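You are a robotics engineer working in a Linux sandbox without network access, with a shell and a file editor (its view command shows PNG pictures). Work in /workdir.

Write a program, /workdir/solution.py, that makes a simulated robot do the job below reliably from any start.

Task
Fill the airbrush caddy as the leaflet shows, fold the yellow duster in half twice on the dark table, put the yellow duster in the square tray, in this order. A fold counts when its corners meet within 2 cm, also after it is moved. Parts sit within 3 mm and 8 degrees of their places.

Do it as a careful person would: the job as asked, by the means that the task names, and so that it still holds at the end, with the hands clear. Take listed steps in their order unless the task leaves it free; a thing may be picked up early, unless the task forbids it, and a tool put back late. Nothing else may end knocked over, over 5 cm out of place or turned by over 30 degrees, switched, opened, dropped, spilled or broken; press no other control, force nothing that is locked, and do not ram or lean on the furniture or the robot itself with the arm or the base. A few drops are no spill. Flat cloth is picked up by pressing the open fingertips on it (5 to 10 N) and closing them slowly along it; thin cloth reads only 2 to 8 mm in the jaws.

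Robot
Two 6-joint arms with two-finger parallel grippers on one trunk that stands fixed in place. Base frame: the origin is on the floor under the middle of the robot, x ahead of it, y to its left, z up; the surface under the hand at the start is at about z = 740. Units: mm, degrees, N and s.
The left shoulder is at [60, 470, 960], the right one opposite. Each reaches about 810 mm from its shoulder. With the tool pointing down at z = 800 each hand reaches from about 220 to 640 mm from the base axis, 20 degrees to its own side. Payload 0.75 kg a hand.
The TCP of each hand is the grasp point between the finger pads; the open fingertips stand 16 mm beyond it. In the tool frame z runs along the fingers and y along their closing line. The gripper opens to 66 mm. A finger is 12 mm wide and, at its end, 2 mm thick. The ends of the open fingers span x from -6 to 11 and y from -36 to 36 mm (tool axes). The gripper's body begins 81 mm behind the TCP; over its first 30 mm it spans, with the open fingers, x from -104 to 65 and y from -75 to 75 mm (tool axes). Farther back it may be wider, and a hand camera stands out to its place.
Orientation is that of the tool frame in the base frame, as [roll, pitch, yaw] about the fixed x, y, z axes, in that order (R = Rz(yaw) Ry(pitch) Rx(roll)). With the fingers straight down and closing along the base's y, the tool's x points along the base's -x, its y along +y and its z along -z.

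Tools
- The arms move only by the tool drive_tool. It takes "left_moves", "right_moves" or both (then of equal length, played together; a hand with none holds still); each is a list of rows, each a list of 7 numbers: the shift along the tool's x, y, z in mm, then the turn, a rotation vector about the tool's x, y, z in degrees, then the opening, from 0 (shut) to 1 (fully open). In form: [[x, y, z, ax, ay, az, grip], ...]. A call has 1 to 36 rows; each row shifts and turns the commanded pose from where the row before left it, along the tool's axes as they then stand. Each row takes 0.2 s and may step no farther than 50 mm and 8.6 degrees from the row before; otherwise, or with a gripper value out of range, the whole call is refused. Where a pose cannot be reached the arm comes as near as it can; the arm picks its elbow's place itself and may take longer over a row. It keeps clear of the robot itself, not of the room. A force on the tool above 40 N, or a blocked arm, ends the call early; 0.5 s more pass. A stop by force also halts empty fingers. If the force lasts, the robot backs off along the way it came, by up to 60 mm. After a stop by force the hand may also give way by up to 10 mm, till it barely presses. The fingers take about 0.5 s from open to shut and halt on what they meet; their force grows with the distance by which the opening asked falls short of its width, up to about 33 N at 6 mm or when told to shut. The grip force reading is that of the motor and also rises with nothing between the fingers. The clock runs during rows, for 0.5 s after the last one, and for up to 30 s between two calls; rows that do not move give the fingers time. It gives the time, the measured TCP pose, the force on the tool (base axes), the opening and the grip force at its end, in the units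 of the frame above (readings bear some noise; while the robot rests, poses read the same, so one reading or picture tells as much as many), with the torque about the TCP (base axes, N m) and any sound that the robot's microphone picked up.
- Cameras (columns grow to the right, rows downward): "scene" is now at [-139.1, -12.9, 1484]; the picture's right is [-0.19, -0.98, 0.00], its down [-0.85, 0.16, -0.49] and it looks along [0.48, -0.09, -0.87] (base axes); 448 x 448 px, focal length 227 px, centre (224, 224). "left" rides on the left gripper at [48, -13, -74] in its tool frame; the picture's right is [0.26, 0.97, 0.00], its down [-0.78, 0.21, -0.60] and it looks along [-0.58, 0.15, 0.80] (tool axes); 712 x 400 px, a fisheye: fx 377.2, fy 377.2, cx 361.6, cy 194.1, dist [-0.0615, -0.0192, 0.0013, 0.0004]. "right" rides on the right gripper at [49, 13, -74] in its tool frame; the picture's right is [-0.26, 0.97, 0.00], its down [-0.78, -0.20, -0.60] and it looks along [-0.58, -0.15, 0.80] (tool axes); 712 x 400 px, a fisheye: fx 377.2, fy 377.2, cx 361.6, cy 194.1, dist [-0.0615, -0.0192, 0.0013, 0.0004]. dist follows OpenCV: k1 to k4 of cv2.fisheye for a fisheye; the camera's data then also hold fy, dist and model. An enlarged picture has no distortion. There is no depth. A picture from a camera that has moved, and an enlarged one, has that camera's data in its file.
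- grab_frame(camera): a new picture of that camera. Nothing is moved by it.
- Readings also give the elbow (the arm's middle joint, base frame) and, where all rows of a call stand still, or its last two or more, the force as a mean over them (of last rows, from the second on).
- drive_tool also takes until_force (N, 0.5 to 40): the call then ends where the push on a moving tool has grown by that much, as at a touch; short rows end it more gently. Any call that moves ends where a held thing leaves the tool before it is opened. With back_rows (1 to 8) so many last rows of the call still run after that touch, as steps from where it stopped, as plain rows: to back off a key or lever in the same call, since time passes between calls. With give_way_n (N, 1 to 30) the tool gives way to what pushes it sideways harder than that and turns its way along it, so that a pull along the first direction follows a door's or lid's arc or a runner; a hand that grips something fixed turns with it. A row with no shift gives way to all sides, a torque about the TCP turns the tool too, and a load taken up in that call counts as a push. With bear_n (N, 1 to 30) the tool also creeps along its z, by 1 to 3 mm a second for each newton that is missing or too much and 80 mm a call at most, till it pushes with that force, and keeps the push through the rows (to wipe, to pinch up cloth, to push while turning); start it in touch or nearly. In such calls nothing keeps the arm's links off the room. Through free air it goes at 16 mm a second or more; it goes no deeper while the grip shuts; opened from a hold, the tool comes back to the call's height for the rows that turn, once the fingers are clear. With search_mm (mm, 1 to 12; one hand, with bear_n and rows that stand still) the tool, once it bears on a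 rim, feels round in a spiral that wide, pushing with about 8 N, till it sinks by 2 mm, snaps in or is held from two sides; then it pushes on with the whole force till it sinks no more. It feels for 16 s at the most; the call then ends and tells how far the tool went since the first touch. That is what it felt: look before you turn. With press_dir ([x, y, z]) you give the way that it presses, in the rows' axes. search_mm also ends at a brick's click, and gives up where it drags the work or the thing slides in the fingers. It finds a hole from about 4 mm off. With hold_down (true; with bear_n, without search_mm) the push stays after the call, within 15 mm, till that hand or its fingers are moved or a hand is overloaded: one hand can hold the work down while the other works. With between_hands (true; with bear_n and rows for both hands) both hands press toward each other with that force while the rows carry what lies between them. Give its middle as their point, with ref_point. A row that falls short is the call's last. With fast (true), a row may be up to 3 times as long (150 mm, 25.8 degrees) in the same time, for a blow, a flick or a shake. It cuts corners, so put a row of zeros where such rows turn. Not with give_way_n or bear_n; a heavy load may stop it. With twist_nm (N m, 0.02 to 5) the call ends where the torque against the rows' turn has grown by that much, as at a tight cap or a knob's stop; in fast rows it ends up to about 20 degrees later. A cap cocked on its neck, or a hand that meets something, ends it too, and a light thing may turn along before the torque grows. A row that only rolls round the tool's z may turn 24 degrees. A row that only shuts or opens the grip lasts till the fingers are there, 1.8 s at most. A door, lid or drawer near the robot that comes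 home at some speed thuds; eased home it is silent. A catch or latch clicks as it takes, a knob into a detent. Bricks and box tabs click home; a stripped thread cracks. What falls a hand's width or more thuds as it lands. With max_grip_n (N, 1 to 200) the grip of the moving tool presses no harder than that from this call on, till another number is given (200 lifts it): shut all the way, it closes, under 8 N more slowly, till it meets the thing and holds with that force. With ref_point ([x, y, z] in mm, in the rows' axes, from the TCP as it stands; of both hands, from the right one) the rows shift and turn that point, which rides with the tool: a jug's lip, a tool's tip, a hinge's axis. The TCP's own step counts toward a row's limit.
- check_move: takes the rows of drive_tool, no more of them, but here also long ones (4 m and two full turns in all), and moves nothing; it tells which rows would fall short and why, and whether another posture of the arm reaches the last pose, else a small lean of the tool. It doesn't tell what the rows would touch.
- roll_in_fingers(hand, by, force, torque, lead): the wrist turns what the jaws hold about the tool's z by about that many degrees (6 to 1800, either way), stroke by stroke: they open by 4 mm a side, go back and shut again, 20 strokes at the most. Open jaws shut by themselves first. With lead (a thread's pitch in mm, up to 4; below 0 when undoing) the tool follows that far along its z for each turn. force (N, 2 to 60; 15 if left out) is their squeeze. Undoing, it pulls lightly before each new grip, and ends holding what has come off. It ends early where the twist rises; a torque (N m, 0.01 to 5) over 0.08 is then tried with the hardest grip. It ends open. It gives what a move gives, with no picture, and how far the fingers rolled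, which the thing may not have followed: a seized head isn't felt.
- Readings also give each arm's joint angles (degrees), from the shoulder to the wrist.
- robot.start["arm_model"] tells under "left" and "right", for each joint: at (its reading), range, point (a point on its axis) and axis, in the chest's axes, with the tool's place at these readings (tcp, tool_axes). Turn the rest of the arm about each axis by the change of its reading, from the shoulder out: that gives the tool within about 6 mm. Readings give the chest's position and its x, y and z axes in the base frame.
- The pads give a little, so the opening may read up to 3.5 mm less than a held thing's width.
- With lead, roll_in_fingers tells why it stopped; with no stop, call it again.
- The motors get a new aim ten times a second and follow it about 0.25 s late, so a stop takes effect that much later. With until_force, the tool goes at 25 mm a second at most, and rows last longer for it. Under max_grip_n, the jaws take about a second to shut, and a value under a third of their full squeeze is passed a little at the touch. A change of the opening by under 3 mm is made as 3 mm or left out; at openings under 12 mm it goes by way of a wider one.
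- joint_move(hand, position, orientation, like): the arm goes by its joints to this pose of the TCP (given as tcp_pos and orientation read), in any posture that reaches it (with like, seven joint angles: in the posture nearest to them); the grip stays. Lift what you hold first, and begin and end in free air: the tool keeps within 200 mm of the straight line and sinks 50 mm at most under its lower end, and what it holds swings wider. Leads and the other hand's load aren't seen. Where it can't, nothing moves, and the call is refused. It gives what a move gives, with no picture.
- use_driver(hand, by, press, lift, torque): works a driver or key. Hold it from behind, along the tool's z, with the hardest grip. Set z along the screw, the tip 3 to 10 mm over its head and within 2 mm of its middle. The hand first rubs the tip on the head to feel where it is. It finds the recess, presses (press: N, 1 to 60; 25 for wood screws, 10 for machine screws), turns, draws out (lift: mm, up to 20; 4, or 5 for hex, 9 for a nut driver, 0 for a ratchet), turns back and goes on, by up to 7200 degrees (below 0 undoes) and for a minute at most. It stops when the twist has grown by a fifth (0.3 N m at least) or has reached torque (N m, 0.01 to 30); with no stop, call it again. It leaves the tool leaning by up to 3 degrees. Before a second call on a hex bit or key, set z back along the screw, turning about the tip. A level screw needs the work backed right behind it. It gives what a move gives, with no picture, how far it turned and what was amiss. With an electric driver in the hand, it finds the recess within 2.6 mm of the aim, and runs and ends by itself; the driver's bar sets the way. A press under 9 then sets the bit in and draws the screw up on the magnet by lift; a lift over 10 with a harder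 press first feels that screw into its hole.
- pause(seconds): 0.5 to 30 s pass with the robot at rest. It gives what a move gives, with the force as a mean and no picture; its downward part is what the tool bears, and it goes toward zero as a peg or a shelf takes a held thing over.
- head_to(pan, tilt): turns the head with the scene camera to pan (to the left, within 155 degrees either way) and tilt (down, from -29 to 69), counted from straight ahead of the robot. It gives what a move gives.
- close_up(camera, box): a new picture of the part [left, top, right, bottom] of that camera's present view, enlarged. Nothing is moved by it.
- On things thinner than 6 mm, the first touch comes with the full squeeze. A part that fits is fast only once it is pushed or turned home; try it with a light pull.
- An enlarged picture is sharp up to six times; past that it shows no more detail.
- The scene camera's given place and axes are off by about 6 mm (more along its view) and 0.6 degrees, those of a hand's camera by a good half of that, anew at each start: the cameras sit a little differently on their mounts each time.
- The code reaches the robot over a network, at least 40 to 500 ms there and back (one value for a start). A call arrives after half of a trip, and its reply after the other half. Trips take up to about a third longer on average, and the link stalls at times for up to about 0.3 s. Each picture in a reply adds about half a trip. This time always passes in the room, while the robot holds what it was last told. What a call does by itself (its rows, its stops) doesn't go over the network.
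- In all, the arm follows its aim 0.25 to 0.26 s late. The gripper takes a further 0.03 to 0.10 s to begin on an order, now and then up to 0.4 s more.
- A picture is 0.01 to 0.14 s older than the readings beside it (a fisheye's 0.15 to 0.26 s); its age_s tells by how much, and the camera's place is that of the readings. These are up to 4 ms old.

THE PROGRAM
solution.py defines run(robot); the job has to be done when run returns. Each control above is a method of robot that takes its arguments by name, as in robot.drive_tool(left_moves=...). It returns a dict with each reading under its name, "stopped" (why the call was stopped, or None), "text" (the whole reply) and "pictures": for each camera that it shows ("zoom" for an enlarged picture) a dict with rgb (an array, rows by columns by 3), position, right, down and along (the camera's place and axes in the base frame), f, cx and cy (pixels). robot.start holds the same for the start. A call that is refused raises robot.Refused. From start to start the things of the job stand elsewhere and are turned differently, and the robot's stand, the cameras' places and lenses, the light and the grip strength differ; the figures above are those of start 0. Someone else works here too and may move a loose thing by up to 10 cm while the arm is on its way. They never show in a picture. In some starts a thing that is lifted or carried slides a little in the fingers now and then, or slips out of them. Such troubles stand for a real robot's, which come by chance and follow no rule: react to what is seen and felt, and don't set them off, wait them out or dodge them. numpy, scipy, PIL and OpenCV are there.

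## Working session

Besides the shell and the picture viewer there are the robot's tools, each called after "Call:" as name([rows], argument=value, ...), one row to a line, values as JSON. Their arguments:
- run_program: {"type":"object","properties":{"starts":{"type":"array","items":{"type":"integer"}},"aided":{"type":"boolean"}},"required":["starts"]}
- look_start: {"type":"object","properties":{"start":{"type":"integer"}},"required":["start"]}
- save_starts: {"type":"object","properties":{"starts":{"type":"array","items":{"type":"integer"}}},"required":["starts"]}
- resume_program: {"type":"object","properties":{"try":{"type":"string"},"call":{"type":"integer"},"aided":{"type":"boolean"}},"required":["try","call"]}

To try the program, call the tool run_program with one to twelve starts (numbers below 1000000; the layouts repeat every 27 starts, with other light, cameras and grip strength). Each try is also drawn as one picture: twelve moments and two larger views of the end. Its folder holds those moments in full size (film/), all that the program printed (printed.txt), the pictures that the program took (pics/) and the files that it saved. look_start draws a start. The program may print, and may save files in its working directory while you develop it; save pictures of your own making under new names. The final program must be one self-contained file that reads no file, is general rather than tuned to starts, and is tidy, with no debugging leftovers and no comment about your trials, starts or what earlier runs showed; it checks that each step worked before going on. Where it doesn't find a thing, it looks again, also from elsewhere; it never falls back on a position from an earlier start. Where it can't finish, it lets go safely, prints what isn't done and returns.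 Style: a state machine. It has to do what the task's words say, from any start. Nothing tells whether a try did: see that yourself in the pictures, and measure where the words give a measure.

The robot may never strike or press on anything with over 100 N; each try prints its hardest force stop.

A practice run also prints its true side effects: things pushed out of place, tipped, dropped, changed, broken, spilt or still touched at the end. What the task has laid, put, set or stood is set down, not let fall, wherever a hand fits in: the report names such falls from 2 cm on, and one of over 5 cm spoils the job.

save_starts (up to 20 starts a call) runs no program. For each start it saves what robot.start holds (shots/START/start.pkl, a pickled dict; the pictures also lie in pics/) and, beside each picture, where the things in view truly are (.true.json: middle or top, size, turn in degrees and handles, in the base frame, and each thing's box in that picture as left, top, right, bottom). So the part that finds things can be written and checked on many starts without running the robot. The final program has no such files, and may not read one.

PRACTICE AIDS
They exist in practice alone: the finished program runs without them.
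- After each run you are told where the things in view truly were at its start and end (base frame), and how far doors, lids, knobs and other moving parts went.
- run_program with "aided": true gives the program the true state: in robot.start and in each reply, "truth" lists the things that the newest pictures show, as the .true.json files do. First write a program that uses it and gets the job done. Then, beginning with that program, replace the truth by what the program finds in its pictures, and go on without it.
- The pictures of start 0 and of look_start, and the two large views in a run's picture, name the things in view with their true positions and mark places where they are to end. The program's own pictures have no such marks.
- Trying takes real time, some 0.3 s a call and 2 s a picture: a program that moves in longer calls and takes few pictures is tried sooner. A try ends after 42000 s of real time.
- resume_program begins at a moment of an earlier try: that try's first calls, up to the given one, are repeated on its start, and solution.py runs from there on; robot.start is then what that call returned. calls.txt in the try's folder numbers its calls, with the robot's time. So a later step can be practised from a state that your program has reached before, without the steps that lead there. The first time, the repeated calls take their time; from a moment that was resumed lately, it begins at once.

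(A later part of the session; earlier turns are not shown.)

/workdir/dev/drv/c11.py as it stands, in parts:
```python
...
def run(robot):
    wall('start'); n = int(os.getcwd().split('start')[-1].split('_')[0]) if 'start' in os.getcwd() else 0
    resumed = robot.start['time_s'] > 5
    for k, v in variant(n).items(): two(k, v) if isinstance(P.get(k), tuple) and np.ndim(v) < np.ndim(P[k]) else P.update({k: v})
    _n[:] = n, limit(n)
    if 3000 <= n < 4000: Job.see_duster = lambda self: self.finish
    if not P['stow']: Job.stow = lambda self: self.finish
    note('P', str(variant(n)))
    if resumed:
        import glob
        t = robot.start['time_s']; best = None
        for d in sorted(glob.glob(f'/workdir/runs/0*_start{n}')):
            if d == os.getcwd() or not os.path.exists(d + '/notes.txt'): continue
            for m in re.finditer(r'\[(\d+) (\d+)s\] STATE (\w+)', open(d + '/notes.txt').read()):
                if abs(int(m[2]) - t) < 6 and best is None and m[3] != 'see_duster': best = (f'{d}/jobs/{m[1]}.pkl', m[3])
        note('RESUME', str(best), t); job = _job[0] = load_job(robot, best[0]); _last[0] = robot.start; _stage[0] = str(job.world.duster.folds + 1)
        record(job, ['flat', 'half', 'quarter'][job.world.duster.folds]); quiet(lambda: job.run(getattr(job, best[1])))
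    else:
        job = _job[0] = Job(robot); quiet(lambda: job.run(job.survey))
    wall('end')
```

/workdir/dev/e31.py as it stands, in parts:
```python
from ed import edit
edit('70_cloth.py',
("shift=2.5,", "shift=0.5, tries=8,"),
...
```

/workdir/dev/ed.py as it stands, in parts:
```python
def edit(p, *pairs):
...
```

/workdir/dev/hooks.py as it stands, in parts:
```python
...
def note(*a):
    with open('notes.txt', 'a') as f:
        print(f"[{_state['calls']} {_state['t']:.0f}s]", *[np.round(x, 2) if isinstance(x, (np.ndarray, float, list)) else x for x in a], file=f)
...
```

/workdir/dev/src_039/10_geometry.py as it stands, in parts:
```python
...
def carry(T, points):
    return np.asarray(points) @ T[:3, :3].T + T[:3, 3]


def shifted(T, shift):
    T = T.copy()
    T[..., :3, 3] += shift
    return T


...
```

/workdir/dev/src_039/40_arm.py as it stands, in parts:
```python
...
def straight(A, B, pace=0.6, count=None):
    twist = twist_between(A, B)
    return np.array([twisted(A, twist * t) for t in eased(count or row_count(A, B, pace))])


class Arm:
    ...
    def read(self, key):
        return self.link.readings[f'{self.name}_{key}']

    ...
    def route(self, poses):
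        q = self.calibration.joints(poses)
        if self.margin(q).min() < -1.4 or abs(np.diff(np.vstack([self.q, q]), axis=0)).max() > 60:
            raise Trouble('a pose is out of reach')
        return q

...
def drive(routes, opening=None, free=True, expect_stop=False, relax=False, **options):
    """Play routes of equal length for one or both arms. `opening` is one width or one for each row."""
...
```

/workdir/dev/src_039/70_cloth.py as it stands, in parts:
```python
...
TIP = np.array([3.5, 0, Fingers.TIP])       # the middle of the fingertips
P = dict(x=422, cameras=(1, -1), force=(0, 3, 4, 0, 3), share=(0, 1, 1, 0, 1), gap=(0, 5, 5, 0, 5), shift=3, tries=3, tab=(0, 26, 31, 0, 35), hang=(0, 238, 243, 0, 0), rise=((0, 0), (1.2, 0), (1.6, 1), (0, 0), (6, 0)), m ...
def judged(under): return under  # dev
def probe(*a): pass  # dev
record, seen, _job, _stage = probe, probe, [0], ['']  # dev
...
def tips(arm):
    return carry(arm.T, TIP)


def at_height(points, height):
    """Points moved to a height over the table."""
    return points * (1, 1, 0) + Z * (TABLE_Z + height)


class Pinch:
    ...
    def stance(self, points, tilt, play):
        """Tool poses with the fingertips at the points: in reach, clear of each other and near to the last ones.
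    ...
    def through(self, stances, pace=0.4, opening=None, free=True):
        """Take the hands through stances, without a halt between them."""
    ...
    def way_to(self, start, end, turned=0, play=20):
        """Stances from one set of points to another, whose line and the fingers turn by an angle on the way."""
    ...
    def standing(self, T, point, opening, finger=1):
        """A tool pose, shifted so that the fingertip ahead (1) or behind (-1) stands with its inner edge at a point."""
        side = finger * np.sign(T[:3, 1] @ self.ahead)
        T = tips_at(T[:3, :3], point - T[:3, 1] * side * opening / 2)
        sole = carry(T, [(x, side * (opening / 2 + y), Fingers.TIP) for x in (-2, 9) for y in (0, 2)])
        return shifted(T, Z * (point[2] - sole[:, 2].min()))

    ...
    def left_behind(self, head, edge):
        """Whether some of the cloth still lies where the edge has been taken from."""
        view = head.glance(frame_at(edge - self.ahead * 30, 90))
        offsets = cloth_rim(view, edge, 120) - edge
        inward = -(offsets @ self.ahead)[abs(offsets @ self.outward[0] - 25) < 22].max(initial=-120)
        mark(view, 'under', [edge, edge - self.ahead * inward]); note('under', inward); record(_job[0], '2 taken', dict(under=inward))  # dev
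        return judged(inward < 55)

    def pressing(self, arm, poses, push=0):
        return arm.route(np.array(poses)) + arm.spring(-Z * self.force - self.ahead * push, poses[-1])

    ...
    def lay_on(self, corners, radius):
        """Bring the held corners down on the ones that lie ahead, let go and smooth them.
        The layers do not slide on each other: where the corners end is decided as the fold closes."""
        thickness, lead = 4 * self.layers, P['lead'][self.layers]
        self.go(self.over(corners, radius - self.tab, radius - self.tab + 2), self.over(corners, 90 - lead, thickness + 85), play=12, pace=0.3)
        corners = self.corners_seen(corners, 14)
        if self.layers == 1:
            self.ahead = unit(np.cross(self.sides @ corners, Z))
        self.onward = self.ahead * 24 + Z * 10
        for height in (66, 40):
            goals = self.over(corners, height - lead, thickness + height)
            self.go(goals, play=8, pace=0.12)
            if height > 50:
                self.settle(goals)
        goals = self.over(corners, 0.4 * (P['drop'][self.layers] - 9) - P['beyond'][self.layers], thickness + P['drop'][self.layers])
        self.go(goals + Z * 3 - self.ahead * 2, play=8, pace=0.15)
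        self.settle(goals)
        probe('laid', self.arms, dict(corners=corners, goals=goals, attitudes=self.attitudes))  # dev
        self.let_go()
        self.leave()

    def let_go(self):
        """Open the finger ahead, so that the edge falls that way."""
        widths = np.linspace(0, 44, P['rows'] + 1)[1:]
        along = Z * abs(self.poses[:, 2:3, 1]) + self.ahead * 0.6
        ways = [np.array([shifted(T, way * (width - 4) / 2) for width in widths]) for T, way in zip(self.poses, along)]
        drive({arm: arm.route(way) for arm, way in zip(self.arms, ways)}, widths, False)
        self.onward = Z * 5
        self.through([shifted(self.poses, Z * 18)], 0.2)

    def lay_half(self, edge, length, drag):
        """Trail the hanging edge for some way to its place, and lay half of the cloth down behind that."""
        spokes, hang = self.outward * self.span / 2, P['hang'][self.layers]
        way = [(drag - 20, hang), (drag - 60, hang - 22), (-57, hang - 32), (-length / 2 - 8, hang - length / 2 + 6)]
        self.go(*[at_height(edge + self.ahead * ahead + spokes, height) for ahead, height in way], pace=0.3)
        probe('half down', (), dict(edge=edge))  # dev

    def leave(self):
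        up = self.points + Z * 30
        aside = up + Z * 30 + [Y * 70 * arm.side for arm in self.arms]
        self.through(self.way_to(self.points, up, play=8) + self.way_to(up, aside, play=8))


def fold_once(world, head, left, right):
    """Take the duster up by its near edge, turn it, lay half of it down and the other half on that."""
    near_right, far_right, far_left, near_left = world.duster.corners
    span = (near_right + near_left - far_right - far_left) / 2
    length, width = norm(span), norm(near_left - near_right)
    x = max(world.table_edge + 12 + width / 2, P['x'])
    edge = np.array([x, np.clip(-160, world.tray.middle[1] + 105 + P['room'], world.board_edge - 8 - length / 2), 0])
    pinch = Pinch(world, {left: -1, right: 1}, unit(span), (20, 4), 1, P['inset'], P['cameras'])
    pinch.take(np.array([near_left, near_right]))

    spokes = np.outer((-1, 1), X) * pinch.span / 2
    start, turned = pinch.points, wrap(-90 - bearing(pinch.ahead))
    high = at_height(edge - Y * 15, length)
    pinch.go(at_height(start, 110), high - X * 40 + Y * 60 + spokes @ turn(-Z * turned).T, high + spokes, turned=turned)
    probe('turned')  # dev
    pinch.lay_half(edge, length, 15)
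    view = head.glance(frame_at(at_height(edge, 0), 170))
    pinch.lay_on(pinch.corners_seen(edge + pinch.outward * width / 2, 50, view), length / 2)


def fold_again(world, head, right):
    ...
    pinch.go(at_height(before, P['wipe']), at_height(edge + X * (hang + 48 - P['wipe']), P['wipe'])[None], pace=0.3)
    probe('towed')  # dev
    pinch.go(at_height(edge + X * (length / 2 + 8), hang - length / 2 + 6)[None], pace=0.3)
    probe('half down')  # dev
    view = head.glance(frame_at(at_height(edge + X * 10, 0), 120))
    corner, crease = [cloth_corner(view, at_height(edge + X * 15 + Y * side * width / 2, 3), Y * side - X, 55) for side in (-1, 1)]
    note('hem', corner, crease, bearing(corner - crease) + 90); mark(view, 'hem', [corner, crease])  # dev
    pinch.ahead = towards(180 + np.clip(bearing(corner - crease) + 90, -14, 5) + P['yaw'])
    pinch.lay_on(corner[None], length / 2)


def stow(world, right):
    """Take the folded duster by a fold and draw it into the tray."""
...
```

```bash
cd /workdir; cat src/40_arm.py
```

```text
# -------------------------------------------------------------------- arms

class Trouble(Exception):
    """A step did not work as planned."""


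class Link:
    """The robot's controls and its newest readings."""

    def __init__(self, robot):
        self.robot, self.readings = robot, robot.start

    def call(self, control, **arguments):
        try:
            reply = getattr(self.robot, control)(**arguments)
        except self.robot.Refused as refusal:
            raise Trouble(f'{control} was refused: {refusal}') from refusal
        if 'left_tcp_pos' in reply:
            self.readings = reply
        return reply


def hinge(axis, degrees):
    """Rotations about one base axis, for any array of angles."""
    cross = np.cross(np.eye(3), axis)
    radians = np.asarray(degrees)[..., None, None] * RAD
    return np.eye(3) + np.sin(radians) * cross + (1 - np.cos(radians)) * cross @ cross


class Chain:
    """An arm's kinematics as its motors read them. Works on stacks of poses and of joint angles."""
    UPPER_ARM, FOREARM, HAND = np.array([59.55, 0, 300]), 300.0, 199.74

    def __init__(self, side):
        self.side, self.shoulder = side, np.array([60, 470 * side, 960.0])

    def forward(self, q):
        q = np.moveaxis(q, -1, 0)
        upper = hinge(Z, -self.side * q[0]) @ hinge(Y, q[1])
        fore = upper @ hinge(Y, q[2])
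        tool = fore @ hinge(Z, -self.side * q[3]) @ hinge(Y, q[4]) @ hinge(Z, -self.side * q[5])
        T = np.tile(np.eye(4), q.shape[1:] + (1, 1))
        T[..., :3, :3] = tool
        T[..., :3, 3] = self.shoulder + upper @ self.UPPER_ARM + fore[..., 2] * self.FOREARM + tool[..., 2] * self.HAND
        return T

    def joints(self, T):
        """Joint angles with the elbow up; the elbow is straight where the pose is out of reach."""
        x, y, z = np.moveaxis(T[..., :3, 3] - T[..., :3, 2] * self.HAND - self.shoulder, -1, 0)
        upper, crook = norm(self.UPPER_ARM), np.arctan2(self.UPPER_ARM[0], self.UPPER_ARM[2])
        cosine = (x * x + y * y + z * z - upper ** 2 - self.FOREARM ** 2) / (2 * upper * self.FOREARM)
        bend = np.arccos(np.clip(cosine, -1, 1))
        lift = np.arctan2(np.hypot(x, y), z) - np.arctan2(self.FOREARM * np.sin(bend), upper + self.FOREARM * np.cos(bend))
        swivel = np.arctan2(y, x)
        wrist = hinge(Y, -(lift + bend) / RAD) @ hinge(Z, -swivel / RAD) @ T[..., :3, :3]
        return np.stack([-self.side * swivel, lift - crook, bend + crook,
                         -self.side * np.arctan2(wrist[..., 1, 2], wrist[..., 0, 2]),
                         np.arccos(np.clip(wrist[..., 2, 2], -1, 1)),
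                         -self.side * np.arctan2(wrist[..., 2, 1], -wrist[..., 2, 0])], -1) / RAD


class Calibration:
    """A Kalman filter for how the true hand and its camera lie off the readings."""
    OFFSET, SAG, BASE, MOUNT, LOCAL = slice(0, 6), slice(6, 12), slice(12, 18), slice(18, 24), slice(24, 30)
    LOCAL_DOUBT = spread(1.5, 0.3)

    def __init__(self, chain, mount):
        self.chain, self.mount, self.state = chain, mount, np.zeros(30)
        self.doubt = block_diag(np.eye(6) * 2.0 ** 2, np.eye(6) * 0.6 ** 2, spread([7, 7, 3], [0.25, 0.25, 0.7]),
                                spread([2.2, 2.2, 5.5], 0.35, mount[:3, :3]), self.LOCAL_DOUBT)

    def bend(self, q, state):
        """What the true joint angles have over the read ones: offsets, and sag under the arm's weight."""
        _, upper, elbow, roll, pitch, _ = np.moveaxis(q * RAD, -1, 0)
        fore = upper + elbow
        loads = [0 * fore, 0.6 * (np.sin(upper + 0.2) + np.sin(fore)), np.sin(fore),
                 np.sin(fore) * np.sin(roll) * np.sin(pitch),
                 np.cos(fore) * np.sin(pitch) + np.sin(fore) * np.cos(roll) * np.cos(pitch), 0 * fore]
        return state[self.OFFSET] + state[self.SAG] * np.stack(loads, -1)

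    def base(self, state):
        shoulder = pose(position=self.chain.shoulder)
        return twisted(shoulder, state[self.BASE]) @ inverse(shoulder)

    def tool(self, q, state=None):
        state = self.state if state is None else state
        return twisted(self.base(state) @ self.chain.forward(q + self.bend(q, state)), state[self.LOCAL])

    def joints(self, T):
        true = self.chain.joints(inverse(self.base(self.state)) @ twisted(T, -self.state[self.LOCAL]))
        return true - self.bend(true - self.bend(true, self.state), self.state)

    def camera(self, q, state=None):
        state = self.state if state is None else state
        return self.tool(q, state) @ twisted(self.mount, state[self.MOUNT])

    def sensitivity(self, apparent):
        """How the state changes `apparent(state)`, a pose."""
        now = apparent(self.state)
        return np.array([twist_between(now, apparent(self.state + 0.01 * e)) / 0.01 for e in np.eye(30)]).T

    def learn(self, H, doubt, twist, information):
        """Take in that a thing, expected with covariance `doubt`, was seen off by `twist`."""
        weight = np.linalg.inv(doubt)
        gain = self.doubt @ H.T @ weight
        self.state = self.state - gain @ twist
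        self.doubt = self.doubt - gain @ (doubt - np.linalg.inv(weight + information)) @ gain.T

    def wander(self, travel):
        """The error that the joint model leaves changes as the arm moves."""
        keep = np.ones(30)
        keep[self.LOCAL] = np.exp(-travel / 400 - 0.002)
        self.state, self.doubt = self.state * keep, self.doubt * np.outer(keep, keep)
        self.doubt[self.LOCAL, self.LOCAL] += self.LOCAL_DOUBT * (1 - keep[-1] ** 2)


def eased(count):
    t = np.arange(1, count + 1) / count
    return t * t * (3 - 2 * t)


def row_count(A, B, pace):
    """How many rows an eased move takes at a share of the top speed."""
    twist = twist_between(A, B)
    return int(np.ceil(1 + 1.5 * max(norm(twist[:3]) / 45, norm(twist[3:]) / 8) / pace))


def straight(A, B, pace=0.6, count=None):
    twist = twist_between(A, B)
    return np.array([twisted(A, twist * t) for t in eased(count or row_count(A, B, pace))])


class Arm:
    """One arm. Poses are true tool poses in the world; routes are lists of read joint angles."""
    LOWEST = np.array([-150, -90, 19, -160, 8, -172])
    HIGHEST = np.array([150, 68.5, 165, 160, 122, 172])
    STIFFNESS = 1.4     # N m per degree
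    WIDEST, LEAST_STEP = 66.0, 0.025

    def __init__(self, link, name):
        self.link, self.name, self.side = link, name, 1 if name == 'left' else -1
        self.chain = Chain(self.side)
        self.lens = link.robot.start['pictures'][name]
        self.calibration = Calibration(self.chain, inverse(self.read_pose()) @ camera_pose(self.lens))
        self.calibrated, self.knows_duster, self.last_look = False, False, self.q
        # Friction: what each joint reads over its command after moving down (row 0) or up (row 1).
        self.lag = np.array([[0.3, 1.8, 1.1, 0.25, 0.15, 0.35], [-0.3, 0.2, 0.1, -0.25, -0.15, -0.35]])
        self.aim, self.aim_known = self.chain.forward(self.q - self.lag.mean(0)), False
        self.grip, self.held, self.parked = 1.0, None, False
        self.tones = np.float32([5.25, -0.04, 0])

    def read(self, key):
        return self.link.readings[f'{self.name}_{key}']

    def read_pose(self):
        return pose(Rotation.from_euler('xyz', self.read('orientation'), degrees=True).as_matrix(), self.read('tcp_pos'))

    @property
    def q(self):
        coarse = np.delete(np.array(self.read('joint angles'), float), 2)
        fine = self.chain.joints(self.read_pose())
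        return fine if abs(fine - coarse).max() < 2 else coarse

    @property
    def T(self):
        return self.calibration.tool(self.q)

    def uncertainty(self, T):
        """The standard deviation of the tool's place at a pose, in mm."""
        q = self.calibration.joints(T)
        H = self.calibration.sensitivity(lambda state: self.calibration.tool(q, state))[:3]
        return np.sqrt(np.linalg.eigvalsh(H @ self.calibration.doubt @ H.T)[-1])

    @property
    def opening(self):
        return self.read('opening')

    def margin(self, q):
        """Degrees to the nearest limit of each joint."""
        return np.minimum(q - self.LOWEST, self.HIGHEST - q)

    def route(self, poses):
        q = self.calibration.joints(poses)
        if self.margin(q).min() < -1.4 or abs(np.diff(np.vstack([self.q, q]), axis=0)).max() > 60:
            raise Trouble('a pose is out of reach')
        return q

    def aims(self, route, relax):
        """Commanded poses that lead the joints along a route in spite of their friction.
        With `relax`, joints that have no way to go are commanded so that they stay well stuck."""
        lag, before, out = self.q - self.chain.joints(self.aim), self.q, []
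        if relax:
            lag[2:] = self.lag.mean(0)[2:]
        for q in route:
            moving = abs(q - before) > self.LEAST_STEP
            lag = np.where(moving, self.lag[(q > before) * 1, np.arange(6)], lag)
            before = np.where(moving, q, before)
            out.append(self.chain.forward(before - lag))
        return out

    def learn_lag(self, before, route):
        """Update the friction estimate from where a free move ended."""
        lag = self.q - self.chain.joints(self.aim)
        steps = np.diff(np.vstack([before, route]), axis=0)
        for joint, asked in enumerate(steps.T):
            tail = np.cumsum(asked[::-1])
            if abs(tail).max() > self.LEAST_STEP:
                up = int(tail[np.argmax(abs(tail) > self.LEAST_STEP)] > 0)
                change = lag[joint] - self.lag[up, joint]
                self.lag[up, joint] += 0.6 * change
                self.lag[1 - up, joint] += 0.3 * change * (len(route) > 8)
        middle, half = self.lag.mean(0), np.maximum((self.lag[0] - self.lag[1]) / 2, 0.02)
        self.lag = middle + np.outer((1, -1), half)

    def follow(self, route, opening=None, free=True, **options):
        return drive({self: route}, opening, free, **options)

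    def move(self, T, opening=None, pace=0.6, free=True, **options):
        """Go straight to a pose."""
        return self.follow(self.route(straight(self.T, T, pace)), opening, free, **options)

    def miss(self, T, point):
        """How far a point of the tool is from where the pose T would put it."""
        return carry(T, point) - carry(self.T, point)

    def settle(self, T, point=(0, 0, 10), within=0.6, tries=3):
        """Correct the pose until a point of the tool is in its place."""
        if norm(twist_between(self.T, T)[3:]) > 1.5:
            self.move(T, pace=0.3)
        settle({self: carry(T, point)}, point, within, tries)

    def levers(self, q, point):
        """How a point of the tool moves for a degree of each joint."""
        places = [carry(self.calibration.tool(q + step), point) for step in np.vstack([np.zeros(6), np.eye(6) / 10])]
        return 10 * (places[1:] - places[0]).T

    def nudge(self, point, goal):
        """A short route that takes a point of the tool to a goal; the wrist, which sticks, is left alone."""
        J = self.levers(self.q, point)[:, :3]
        step = np.r_[np.linalg.solve(J.T @ J + 0.3 * np.eye(3), J.T @ (goal - carry(self.T, point))), 0, 0, 0]
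        return self.q + step * np.array([[0.5], [1]])

    def shoulder_step(self, point, goal):
        """The step of the two shoulder joints, which alone move smoothly, that takes a point of the tool to the height
        and bearing of a goal; and by how much it then falls short of the goal."""
        step, outward = np.zeros(6), unit((goal - self.chain.shoulder) * (1, 1, 0))
        for _ in range(2):
            *turns, short = np.linalg.solve(np.c_[self.levers(self.q + step, point)[:, :2], outward],
                                            goal - carry(self.calibration.tool(self.q + step), point))
            step[:2] += turns
        return step, short

    def line_up(self, point, goal, height):
        """Hold a point of the tool at a height over a goal, so that the shoulder's lift alone lowers it onto that."""
        for _ in range(7):
            (step, short), J = self.shoulder_step(point, goal), self.levers(self.q, point)
            note('  line', short, step[0] * norm(J[:, 0]), carry(self.T, point)[2] - goal[2], self.q - self.chain.joints(self.aim))  # dev
            if abs(short) < 0.55 and abs(step[0]) * norm(J[:, 0]) < 0.4:
                return
            fixes = np.array([np.linalg.solve(J[:, [0, 1, joint]], goal - carry(self.T, point) - J @ step) for joint in (2, 3, 4)])
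            joint = 2 + np.argmin(abs(fixes[:, 2]) * (3, 1.3, 1))
            away = np.zeros(6)
            if abs(short) >= 0.55:
                step[[0, 1, joint]] += np.clip(fixes[joint - 2], -3, 3)
                # A joint that sticks ends where it should only at the end of a brisk move.
                away[joint] = 1.3 * np.sign(J[2, joint])
            step[1] += height / J[2, 1]
            step[1] *= abs(step[1] * J[2, 1]) > 2
            self.follow(self.q + step + np.outer((1, 1, 0) if away.any() else (0,), away), relax=True)

    def jump(self, q):
        """Go by joint_move, which also tells the commanded pose anew."""
        aim = self.chain.forward(q - self.lag.mean(0))
        reply = self.link.call('joint_move', hand=self.name, position=aim[:3, 3].tolist(),
                               orientation=Rotation.from_matrix(aim[:3, :3]).as_euler('xyz', degrees=True).tolist(),
                               like=np.insert(q, 2, 0).tolist())
        self.aim, self.aim_known = aim, not reply['stopped']

    def spring(self, force, T):
        """How far the soft joints must be asked beyond a pose to push with a force on what the tool touches there."""
        return force @ self.levers(self.calibration.joints(T), np.zeros(3)) / RAD / 1000 / self.STIFFNESS

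    def check_hold(self, width):
        if self.opening < width - 6:
            name, self.held = self.held.name, None
            raise Trouble(f'the {name} has slipped from the fingers')

    def set_opening(self, opening, **options):
        self.follow([self.q], opening, False, **options)

    def look(self, points):
        """An enlarged picture of the hand camera that holds the points."""
        self.calibration.wander(abs(self.q - self.last_look) @ (8, 8, 6, 4, 4, 2))
        self.last_look = self.q
        T, lens = self.calibration.camera(self.q), self.lens
        local = carry(inverse(T), points)
        off_axis = np.minimum(np.arctan2(norm(local[:, :2]), local[:, 2]), 1.0)
        radius = off_axis * (1 + np.polyval([*lens['dist'][::-1], 0], off_axis ** 2))
        uv = unit(local[:, :2]) * radius[:, None] * lens['f'] + (lens['cx'], lens['cy'])
        size = np.array(lens['rgb'].shape[1::-1])
        half = np.minimum(np.clip(np.ptp(uv, axis=0).max() / 2 + 6, 65, 260), size / 2)
        centre = np.clip((uv.min(0) + uv.max(0)) / 2, half, size - half)
        box = np.r_[centre - half, centre + half].astype(int).tolist()
        picture = self.link.call('close_up', camera=self.name, box=box)['pictures']['zoom']
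        view = View(picture['rgb'], picture['f'], (picture['cx'], picture['cy']), T,
                    Thing('fingers', Fingers(self.opening), self.T))
        balance(view, self.tones)
        return view

    def observe(self, view, thing, others=(), least=0.5):
        """Find a thing near its expected pose, and learn about the arm from it. Gives the thing as seen, or None."""
        calibration, q = self.calibration, self.q
        seen_from_camera = inverse(view.T) @ thing.T
        H = calibration.sensitivity(lambda state: calibration.camera(q, state) @ seen_from_camera)
        doubt = H @ calibration.doubt @ H.T + thing.doubt
        found = search(thing, view, doubt, others)
        if found.found < least or found.count < 20:
            return None
        if surprise(thing.T, found.T, doubt) < 45:
            calibration.learn(H, doubt, twist_between(thing.T, found.T), found.information / 4)
        correction = calibration.camera(q) @ inverse(view.T)
        view.T, view.hand = calibration.camera(q), view.hand.at(self.T)
        seen = thing.at(correction @ found.T)
        seen.doubt = np.linalg.inv(np.linalg.inv(thing.doubt) + found.information / 20) + spread(0.7, 0.7)
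        return seen

    def find_fingertips(self):
        """Learn where the hand camera sits from the fingertips in its picture."""
        calibration, tips = self.calibration, Thing('fingertips', Fingertips(self.opening), np.eye(4))
        view = self.look(carry(self.T, [(x, y, 16) for x in (-25, 20) for y in (-55, 55)]))
        view.T, view.hand = twisted(calibration.mount, calibration.state[calibration.MOUNT]), None
        H = calibration.sensitivity(lambda state: twisted(calibration.mount, state[calibration.MOUNT]) @ inverse(view.T))
        doubt = H @ calibration.doubt @ H.T + spread(0.15, 0.2)
        found = search(tips, view, doubt)
        if found.found > 0.6:
            calibration.learn(H, doubt, twist_between(tips.T, found.T), found.information / 4)
        return found.found > 0.6


def drive(routes, opening=None, free=True, expect_stop=False, relax=False, **options):
    """Play routes of equal length for one or both arms. `opening` is one width or one for each row."""
    arms = list(routes)
    link, before = arms[0].link, [arm.q for arm in arms]
    aims = [arm.aims(routes[arm], relax) for arm in arms]
    rows = [[] for _ in arms]
    for index, goals in enumerate(zip(*aims)):
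        twists = [twist_between(arm.aim, goal) for arm, goal in zip(arms, goals)]
        pieces = int(max(max(norm(twist[:3]) / 49, norm(twist[3:]) / 8.5) for twist in twists)) + 1
        for arm, twist, moves in zip(arms, twists, rows):
            if opening is not None:
                arm.grip = float(np.clip(np.broadcast_to(opening, len(aims[0]))[index] / arm.WIDEST, 0, 1))
            for _ in range(pieces):
                moves.append([*(twist[:3] @ arm.aim[:3, :3] / pieces), *(twist[3:] @ arm.aim[:3, :3] / pieces), arm.grip])
                arm.aim = twisted(arm.aim, twist / pieces)
    for arm, moves in zip(arms, rows):
        moves.append([0, 0, 0, 0, 0, 0, arm.grip])
        arm.parked = False
    calls = np.array_split(np.array(rows), (len(rows[0]) + 35) // 36, axis=1)
    for call in calls:
        try:
            reply = link.call('drive_tool', **options, **{f'{arm.name}_moves': moves.tolist() for arm, moves in zip(arms, call)})
            short = max(map(float, re.findall(r'short by ([\d.]+) mm', reply['text'])), default=0)
            stopped = reply['stopped'] or (short > 4 and 'a pose was not reached')
        except Trouble as refusal:
            stopped = str(refusal)
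        if stopped:
            for arm in arms:
                arm.aim, arm.aim_known = arm.chain.forward(arm.q - arm.lag.mean(0)), False
            if expect_stop:
                return stopped
            raise Trouble(f'the move was stopped: {stopped}')
    if free:
        for arm, q in zip(arms, before):
            arm.learn_lag(q, routes[arm])
    return None


def settle(goals, point, within, tries, weights=(1, 1, 0.5)):
    """Correct one or both arms until a point of each tool is at its goal."""
    for _ in range(tries):
        routes = {arm: arm.nudge(point, goal) for arm, goal in goals.items()
                  if norm((goal - carry(arm.T, point)) * weights) >= within}
        if routes:
            drive(routes)
```

```bash
cd /workdir/dev; python - <<'EOF'
from ed import edit
edit('70_cloth.py',
("""        self.let_go()
        self.leave()

    def let_go(self):""","""        self.let_go()

    def smooth(self, points):
        \"\"\"Stroke out the ridge that the fingers have left in the edge: set them down astride of it and open them.\"\"\"
        widths = np.linspace(*P['stroke'], 9)
        record(_job[0], '2 left')  # dev
        self.through(self.way_to(self.points, at_height(points, 45), 90, play=6), opening=widths[0])
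        self.force = P['stroking']
        down = [self.standing(T, point + self.ahead * widths[0] / 2, widths[0])
                for T, point in zip(self.stance(at_height(points, 3), 0, 0), at_height(points, 3))]
        self.through([shifted(np.array(down), Z * 9)], 0.2)
        probe('astride', self.arms)  # dev
        drive({arm: np.vstack([arm.route(straight(arm.T, T, count=3)), self.pressing(arm, [T])]) for arm, T in zip(self.arms, down)}, free=False)
        note('astride', *[np.r_[tips(arm) - carry(T, TIP), arm.read('wrist_force')] for arm, T in zip(self.arms, down)], self.attitudes)  # dev
        drive({arm: self.pressing(arm, [T] * len(widths)) for arm, T in zip(self.arms, down)}, widths, False)
        note('stroked', *[np.r_[tips(arm) - carry(T, TIP), arm.read('wrist_force'), arm.opening] for arm, T in zip(self.arms, down)])  # dev
        self.through([shifted(self.poses, Z * 22)], 0.2)

    def let_go(self):"""),
("50, view), length / 2)\n","50, view), length / 2)\n    pinch.leave()\n"),
("    pinch.lay_on(corner[None], length / 2)\n","    pinch.lay_on(corner[None], length / 2)\n    pinch.smooth(pinch.laid + pinch.ahead * P['ridge'])\n    pinch.leave()\n"),
("        probe('laid', self.arms, dict(corners","        self.laid = self.points\n        probe('laid', self.arms, dict(corners"),
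("inset2=57, yaw=0)","inset2=56, yaw=0, stroke=(40, 66), stroking=2, ridge=15)"),
("return judged(inward < 55)","return inward < 55"),
("def judged(under): return under  # dev\n",""),
("beyond=(0, 0, -4, 0, 0)","beyond=(0, 0, -3, 0, 0)"),
)
EOF
cat > drv/v.py <<'EOF'
def variant(n):
    g = n // 27
    def four(key, value): return tuple(list(P[key][:4]) + [value])
    s = g % 3
    return dict(rise=four('rise', [(3.2, 2), (1.6, 1), (3.2, 2)][s]), force=four('force', [4, 4, 5][s]), push=four('push', 2), opening=four('opening', [44, 44, 34][s]),
                stroke=[(40, 66), (28, 60)][g // 3 % 2], stroking=[1.5, 3.5][g // 6 % 2])
def limit(n): return 58 if 3000 <= n < 4000 else 0
EOF
sed -i 's/two(k, v) if isinstance(P.get(k), tuple) and np.ndim(v) < np.ndim(P\[k\]) else/two(k, v) if isinstance(P.get(k), tuple) and not isinstance(v, tuple) else/' drv/c11.py
python build.py util c11 v; timeout 500 python dry8.py "Pinch.left_behind=lambda *a:0" 0,5,8,18,21,26 | tail -30; python -c "print([27*(216+i)+l for i,l in enumerate([21,26,18,4,9,11,16,19,20,24,3,6])])"
```

```text
2915 lines
0 (422, -174) [20,0,[10,46,-35],[-2,32,133]][24,-16,4,0] v[-29,188,165] | [-4,[-17,33,160]][-4,0] v[218,197] | [0,[5,72,-48]][0,0] vNone 245 5
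5 (522, -24) [20,4,[20,40,-62],[-4,60,140]][24,-24,16,4] v[-31,183,164] | [-4,[-13,38,149]][-4,0] v[218,206] | [12,[14,70,-57]][12,0] vNone 248 5
8 (522, 26) [16,4,[17,40,-63],[-4,68,143]][24,-8,20,8] v[-34,183,186] | [-4,[-12,45,151]][-4,0] v[218,226] | [24,[26,63,-61]][24,0] vNone 247 5
18 (422, 27) [16,4,[18,29,-57],[-4,58,153]][16,-4,8,4] v[-33,183,158] | [-4,[-15,40,162]][-4,0] v[218,197] | [8,[11,71,-47]][8,0] vNone 246 6
21 (422, -124) [20,4,[13,39,-41],[-6,41,143]][24,-16,4,0] v[-30,183,165] | [-4,[-17,33,160]][-4,0] v[218,197] | [0,[5,72,-48]][0,0] vNone 245 6
26 (522, -124) [20,4,[15,50,-52],[-5,53,134]][28,-24,12,4] v[-31,183,163] | [-4,[-13,37,148]][-4,0] v[218,197] | [8,[11,74,-55]][8,0] vNone 249 6
[5853, 5885, 5904, 5917, 5949, 5978, 6010, 6040, 6068, 6099, 6105, 6135]
```

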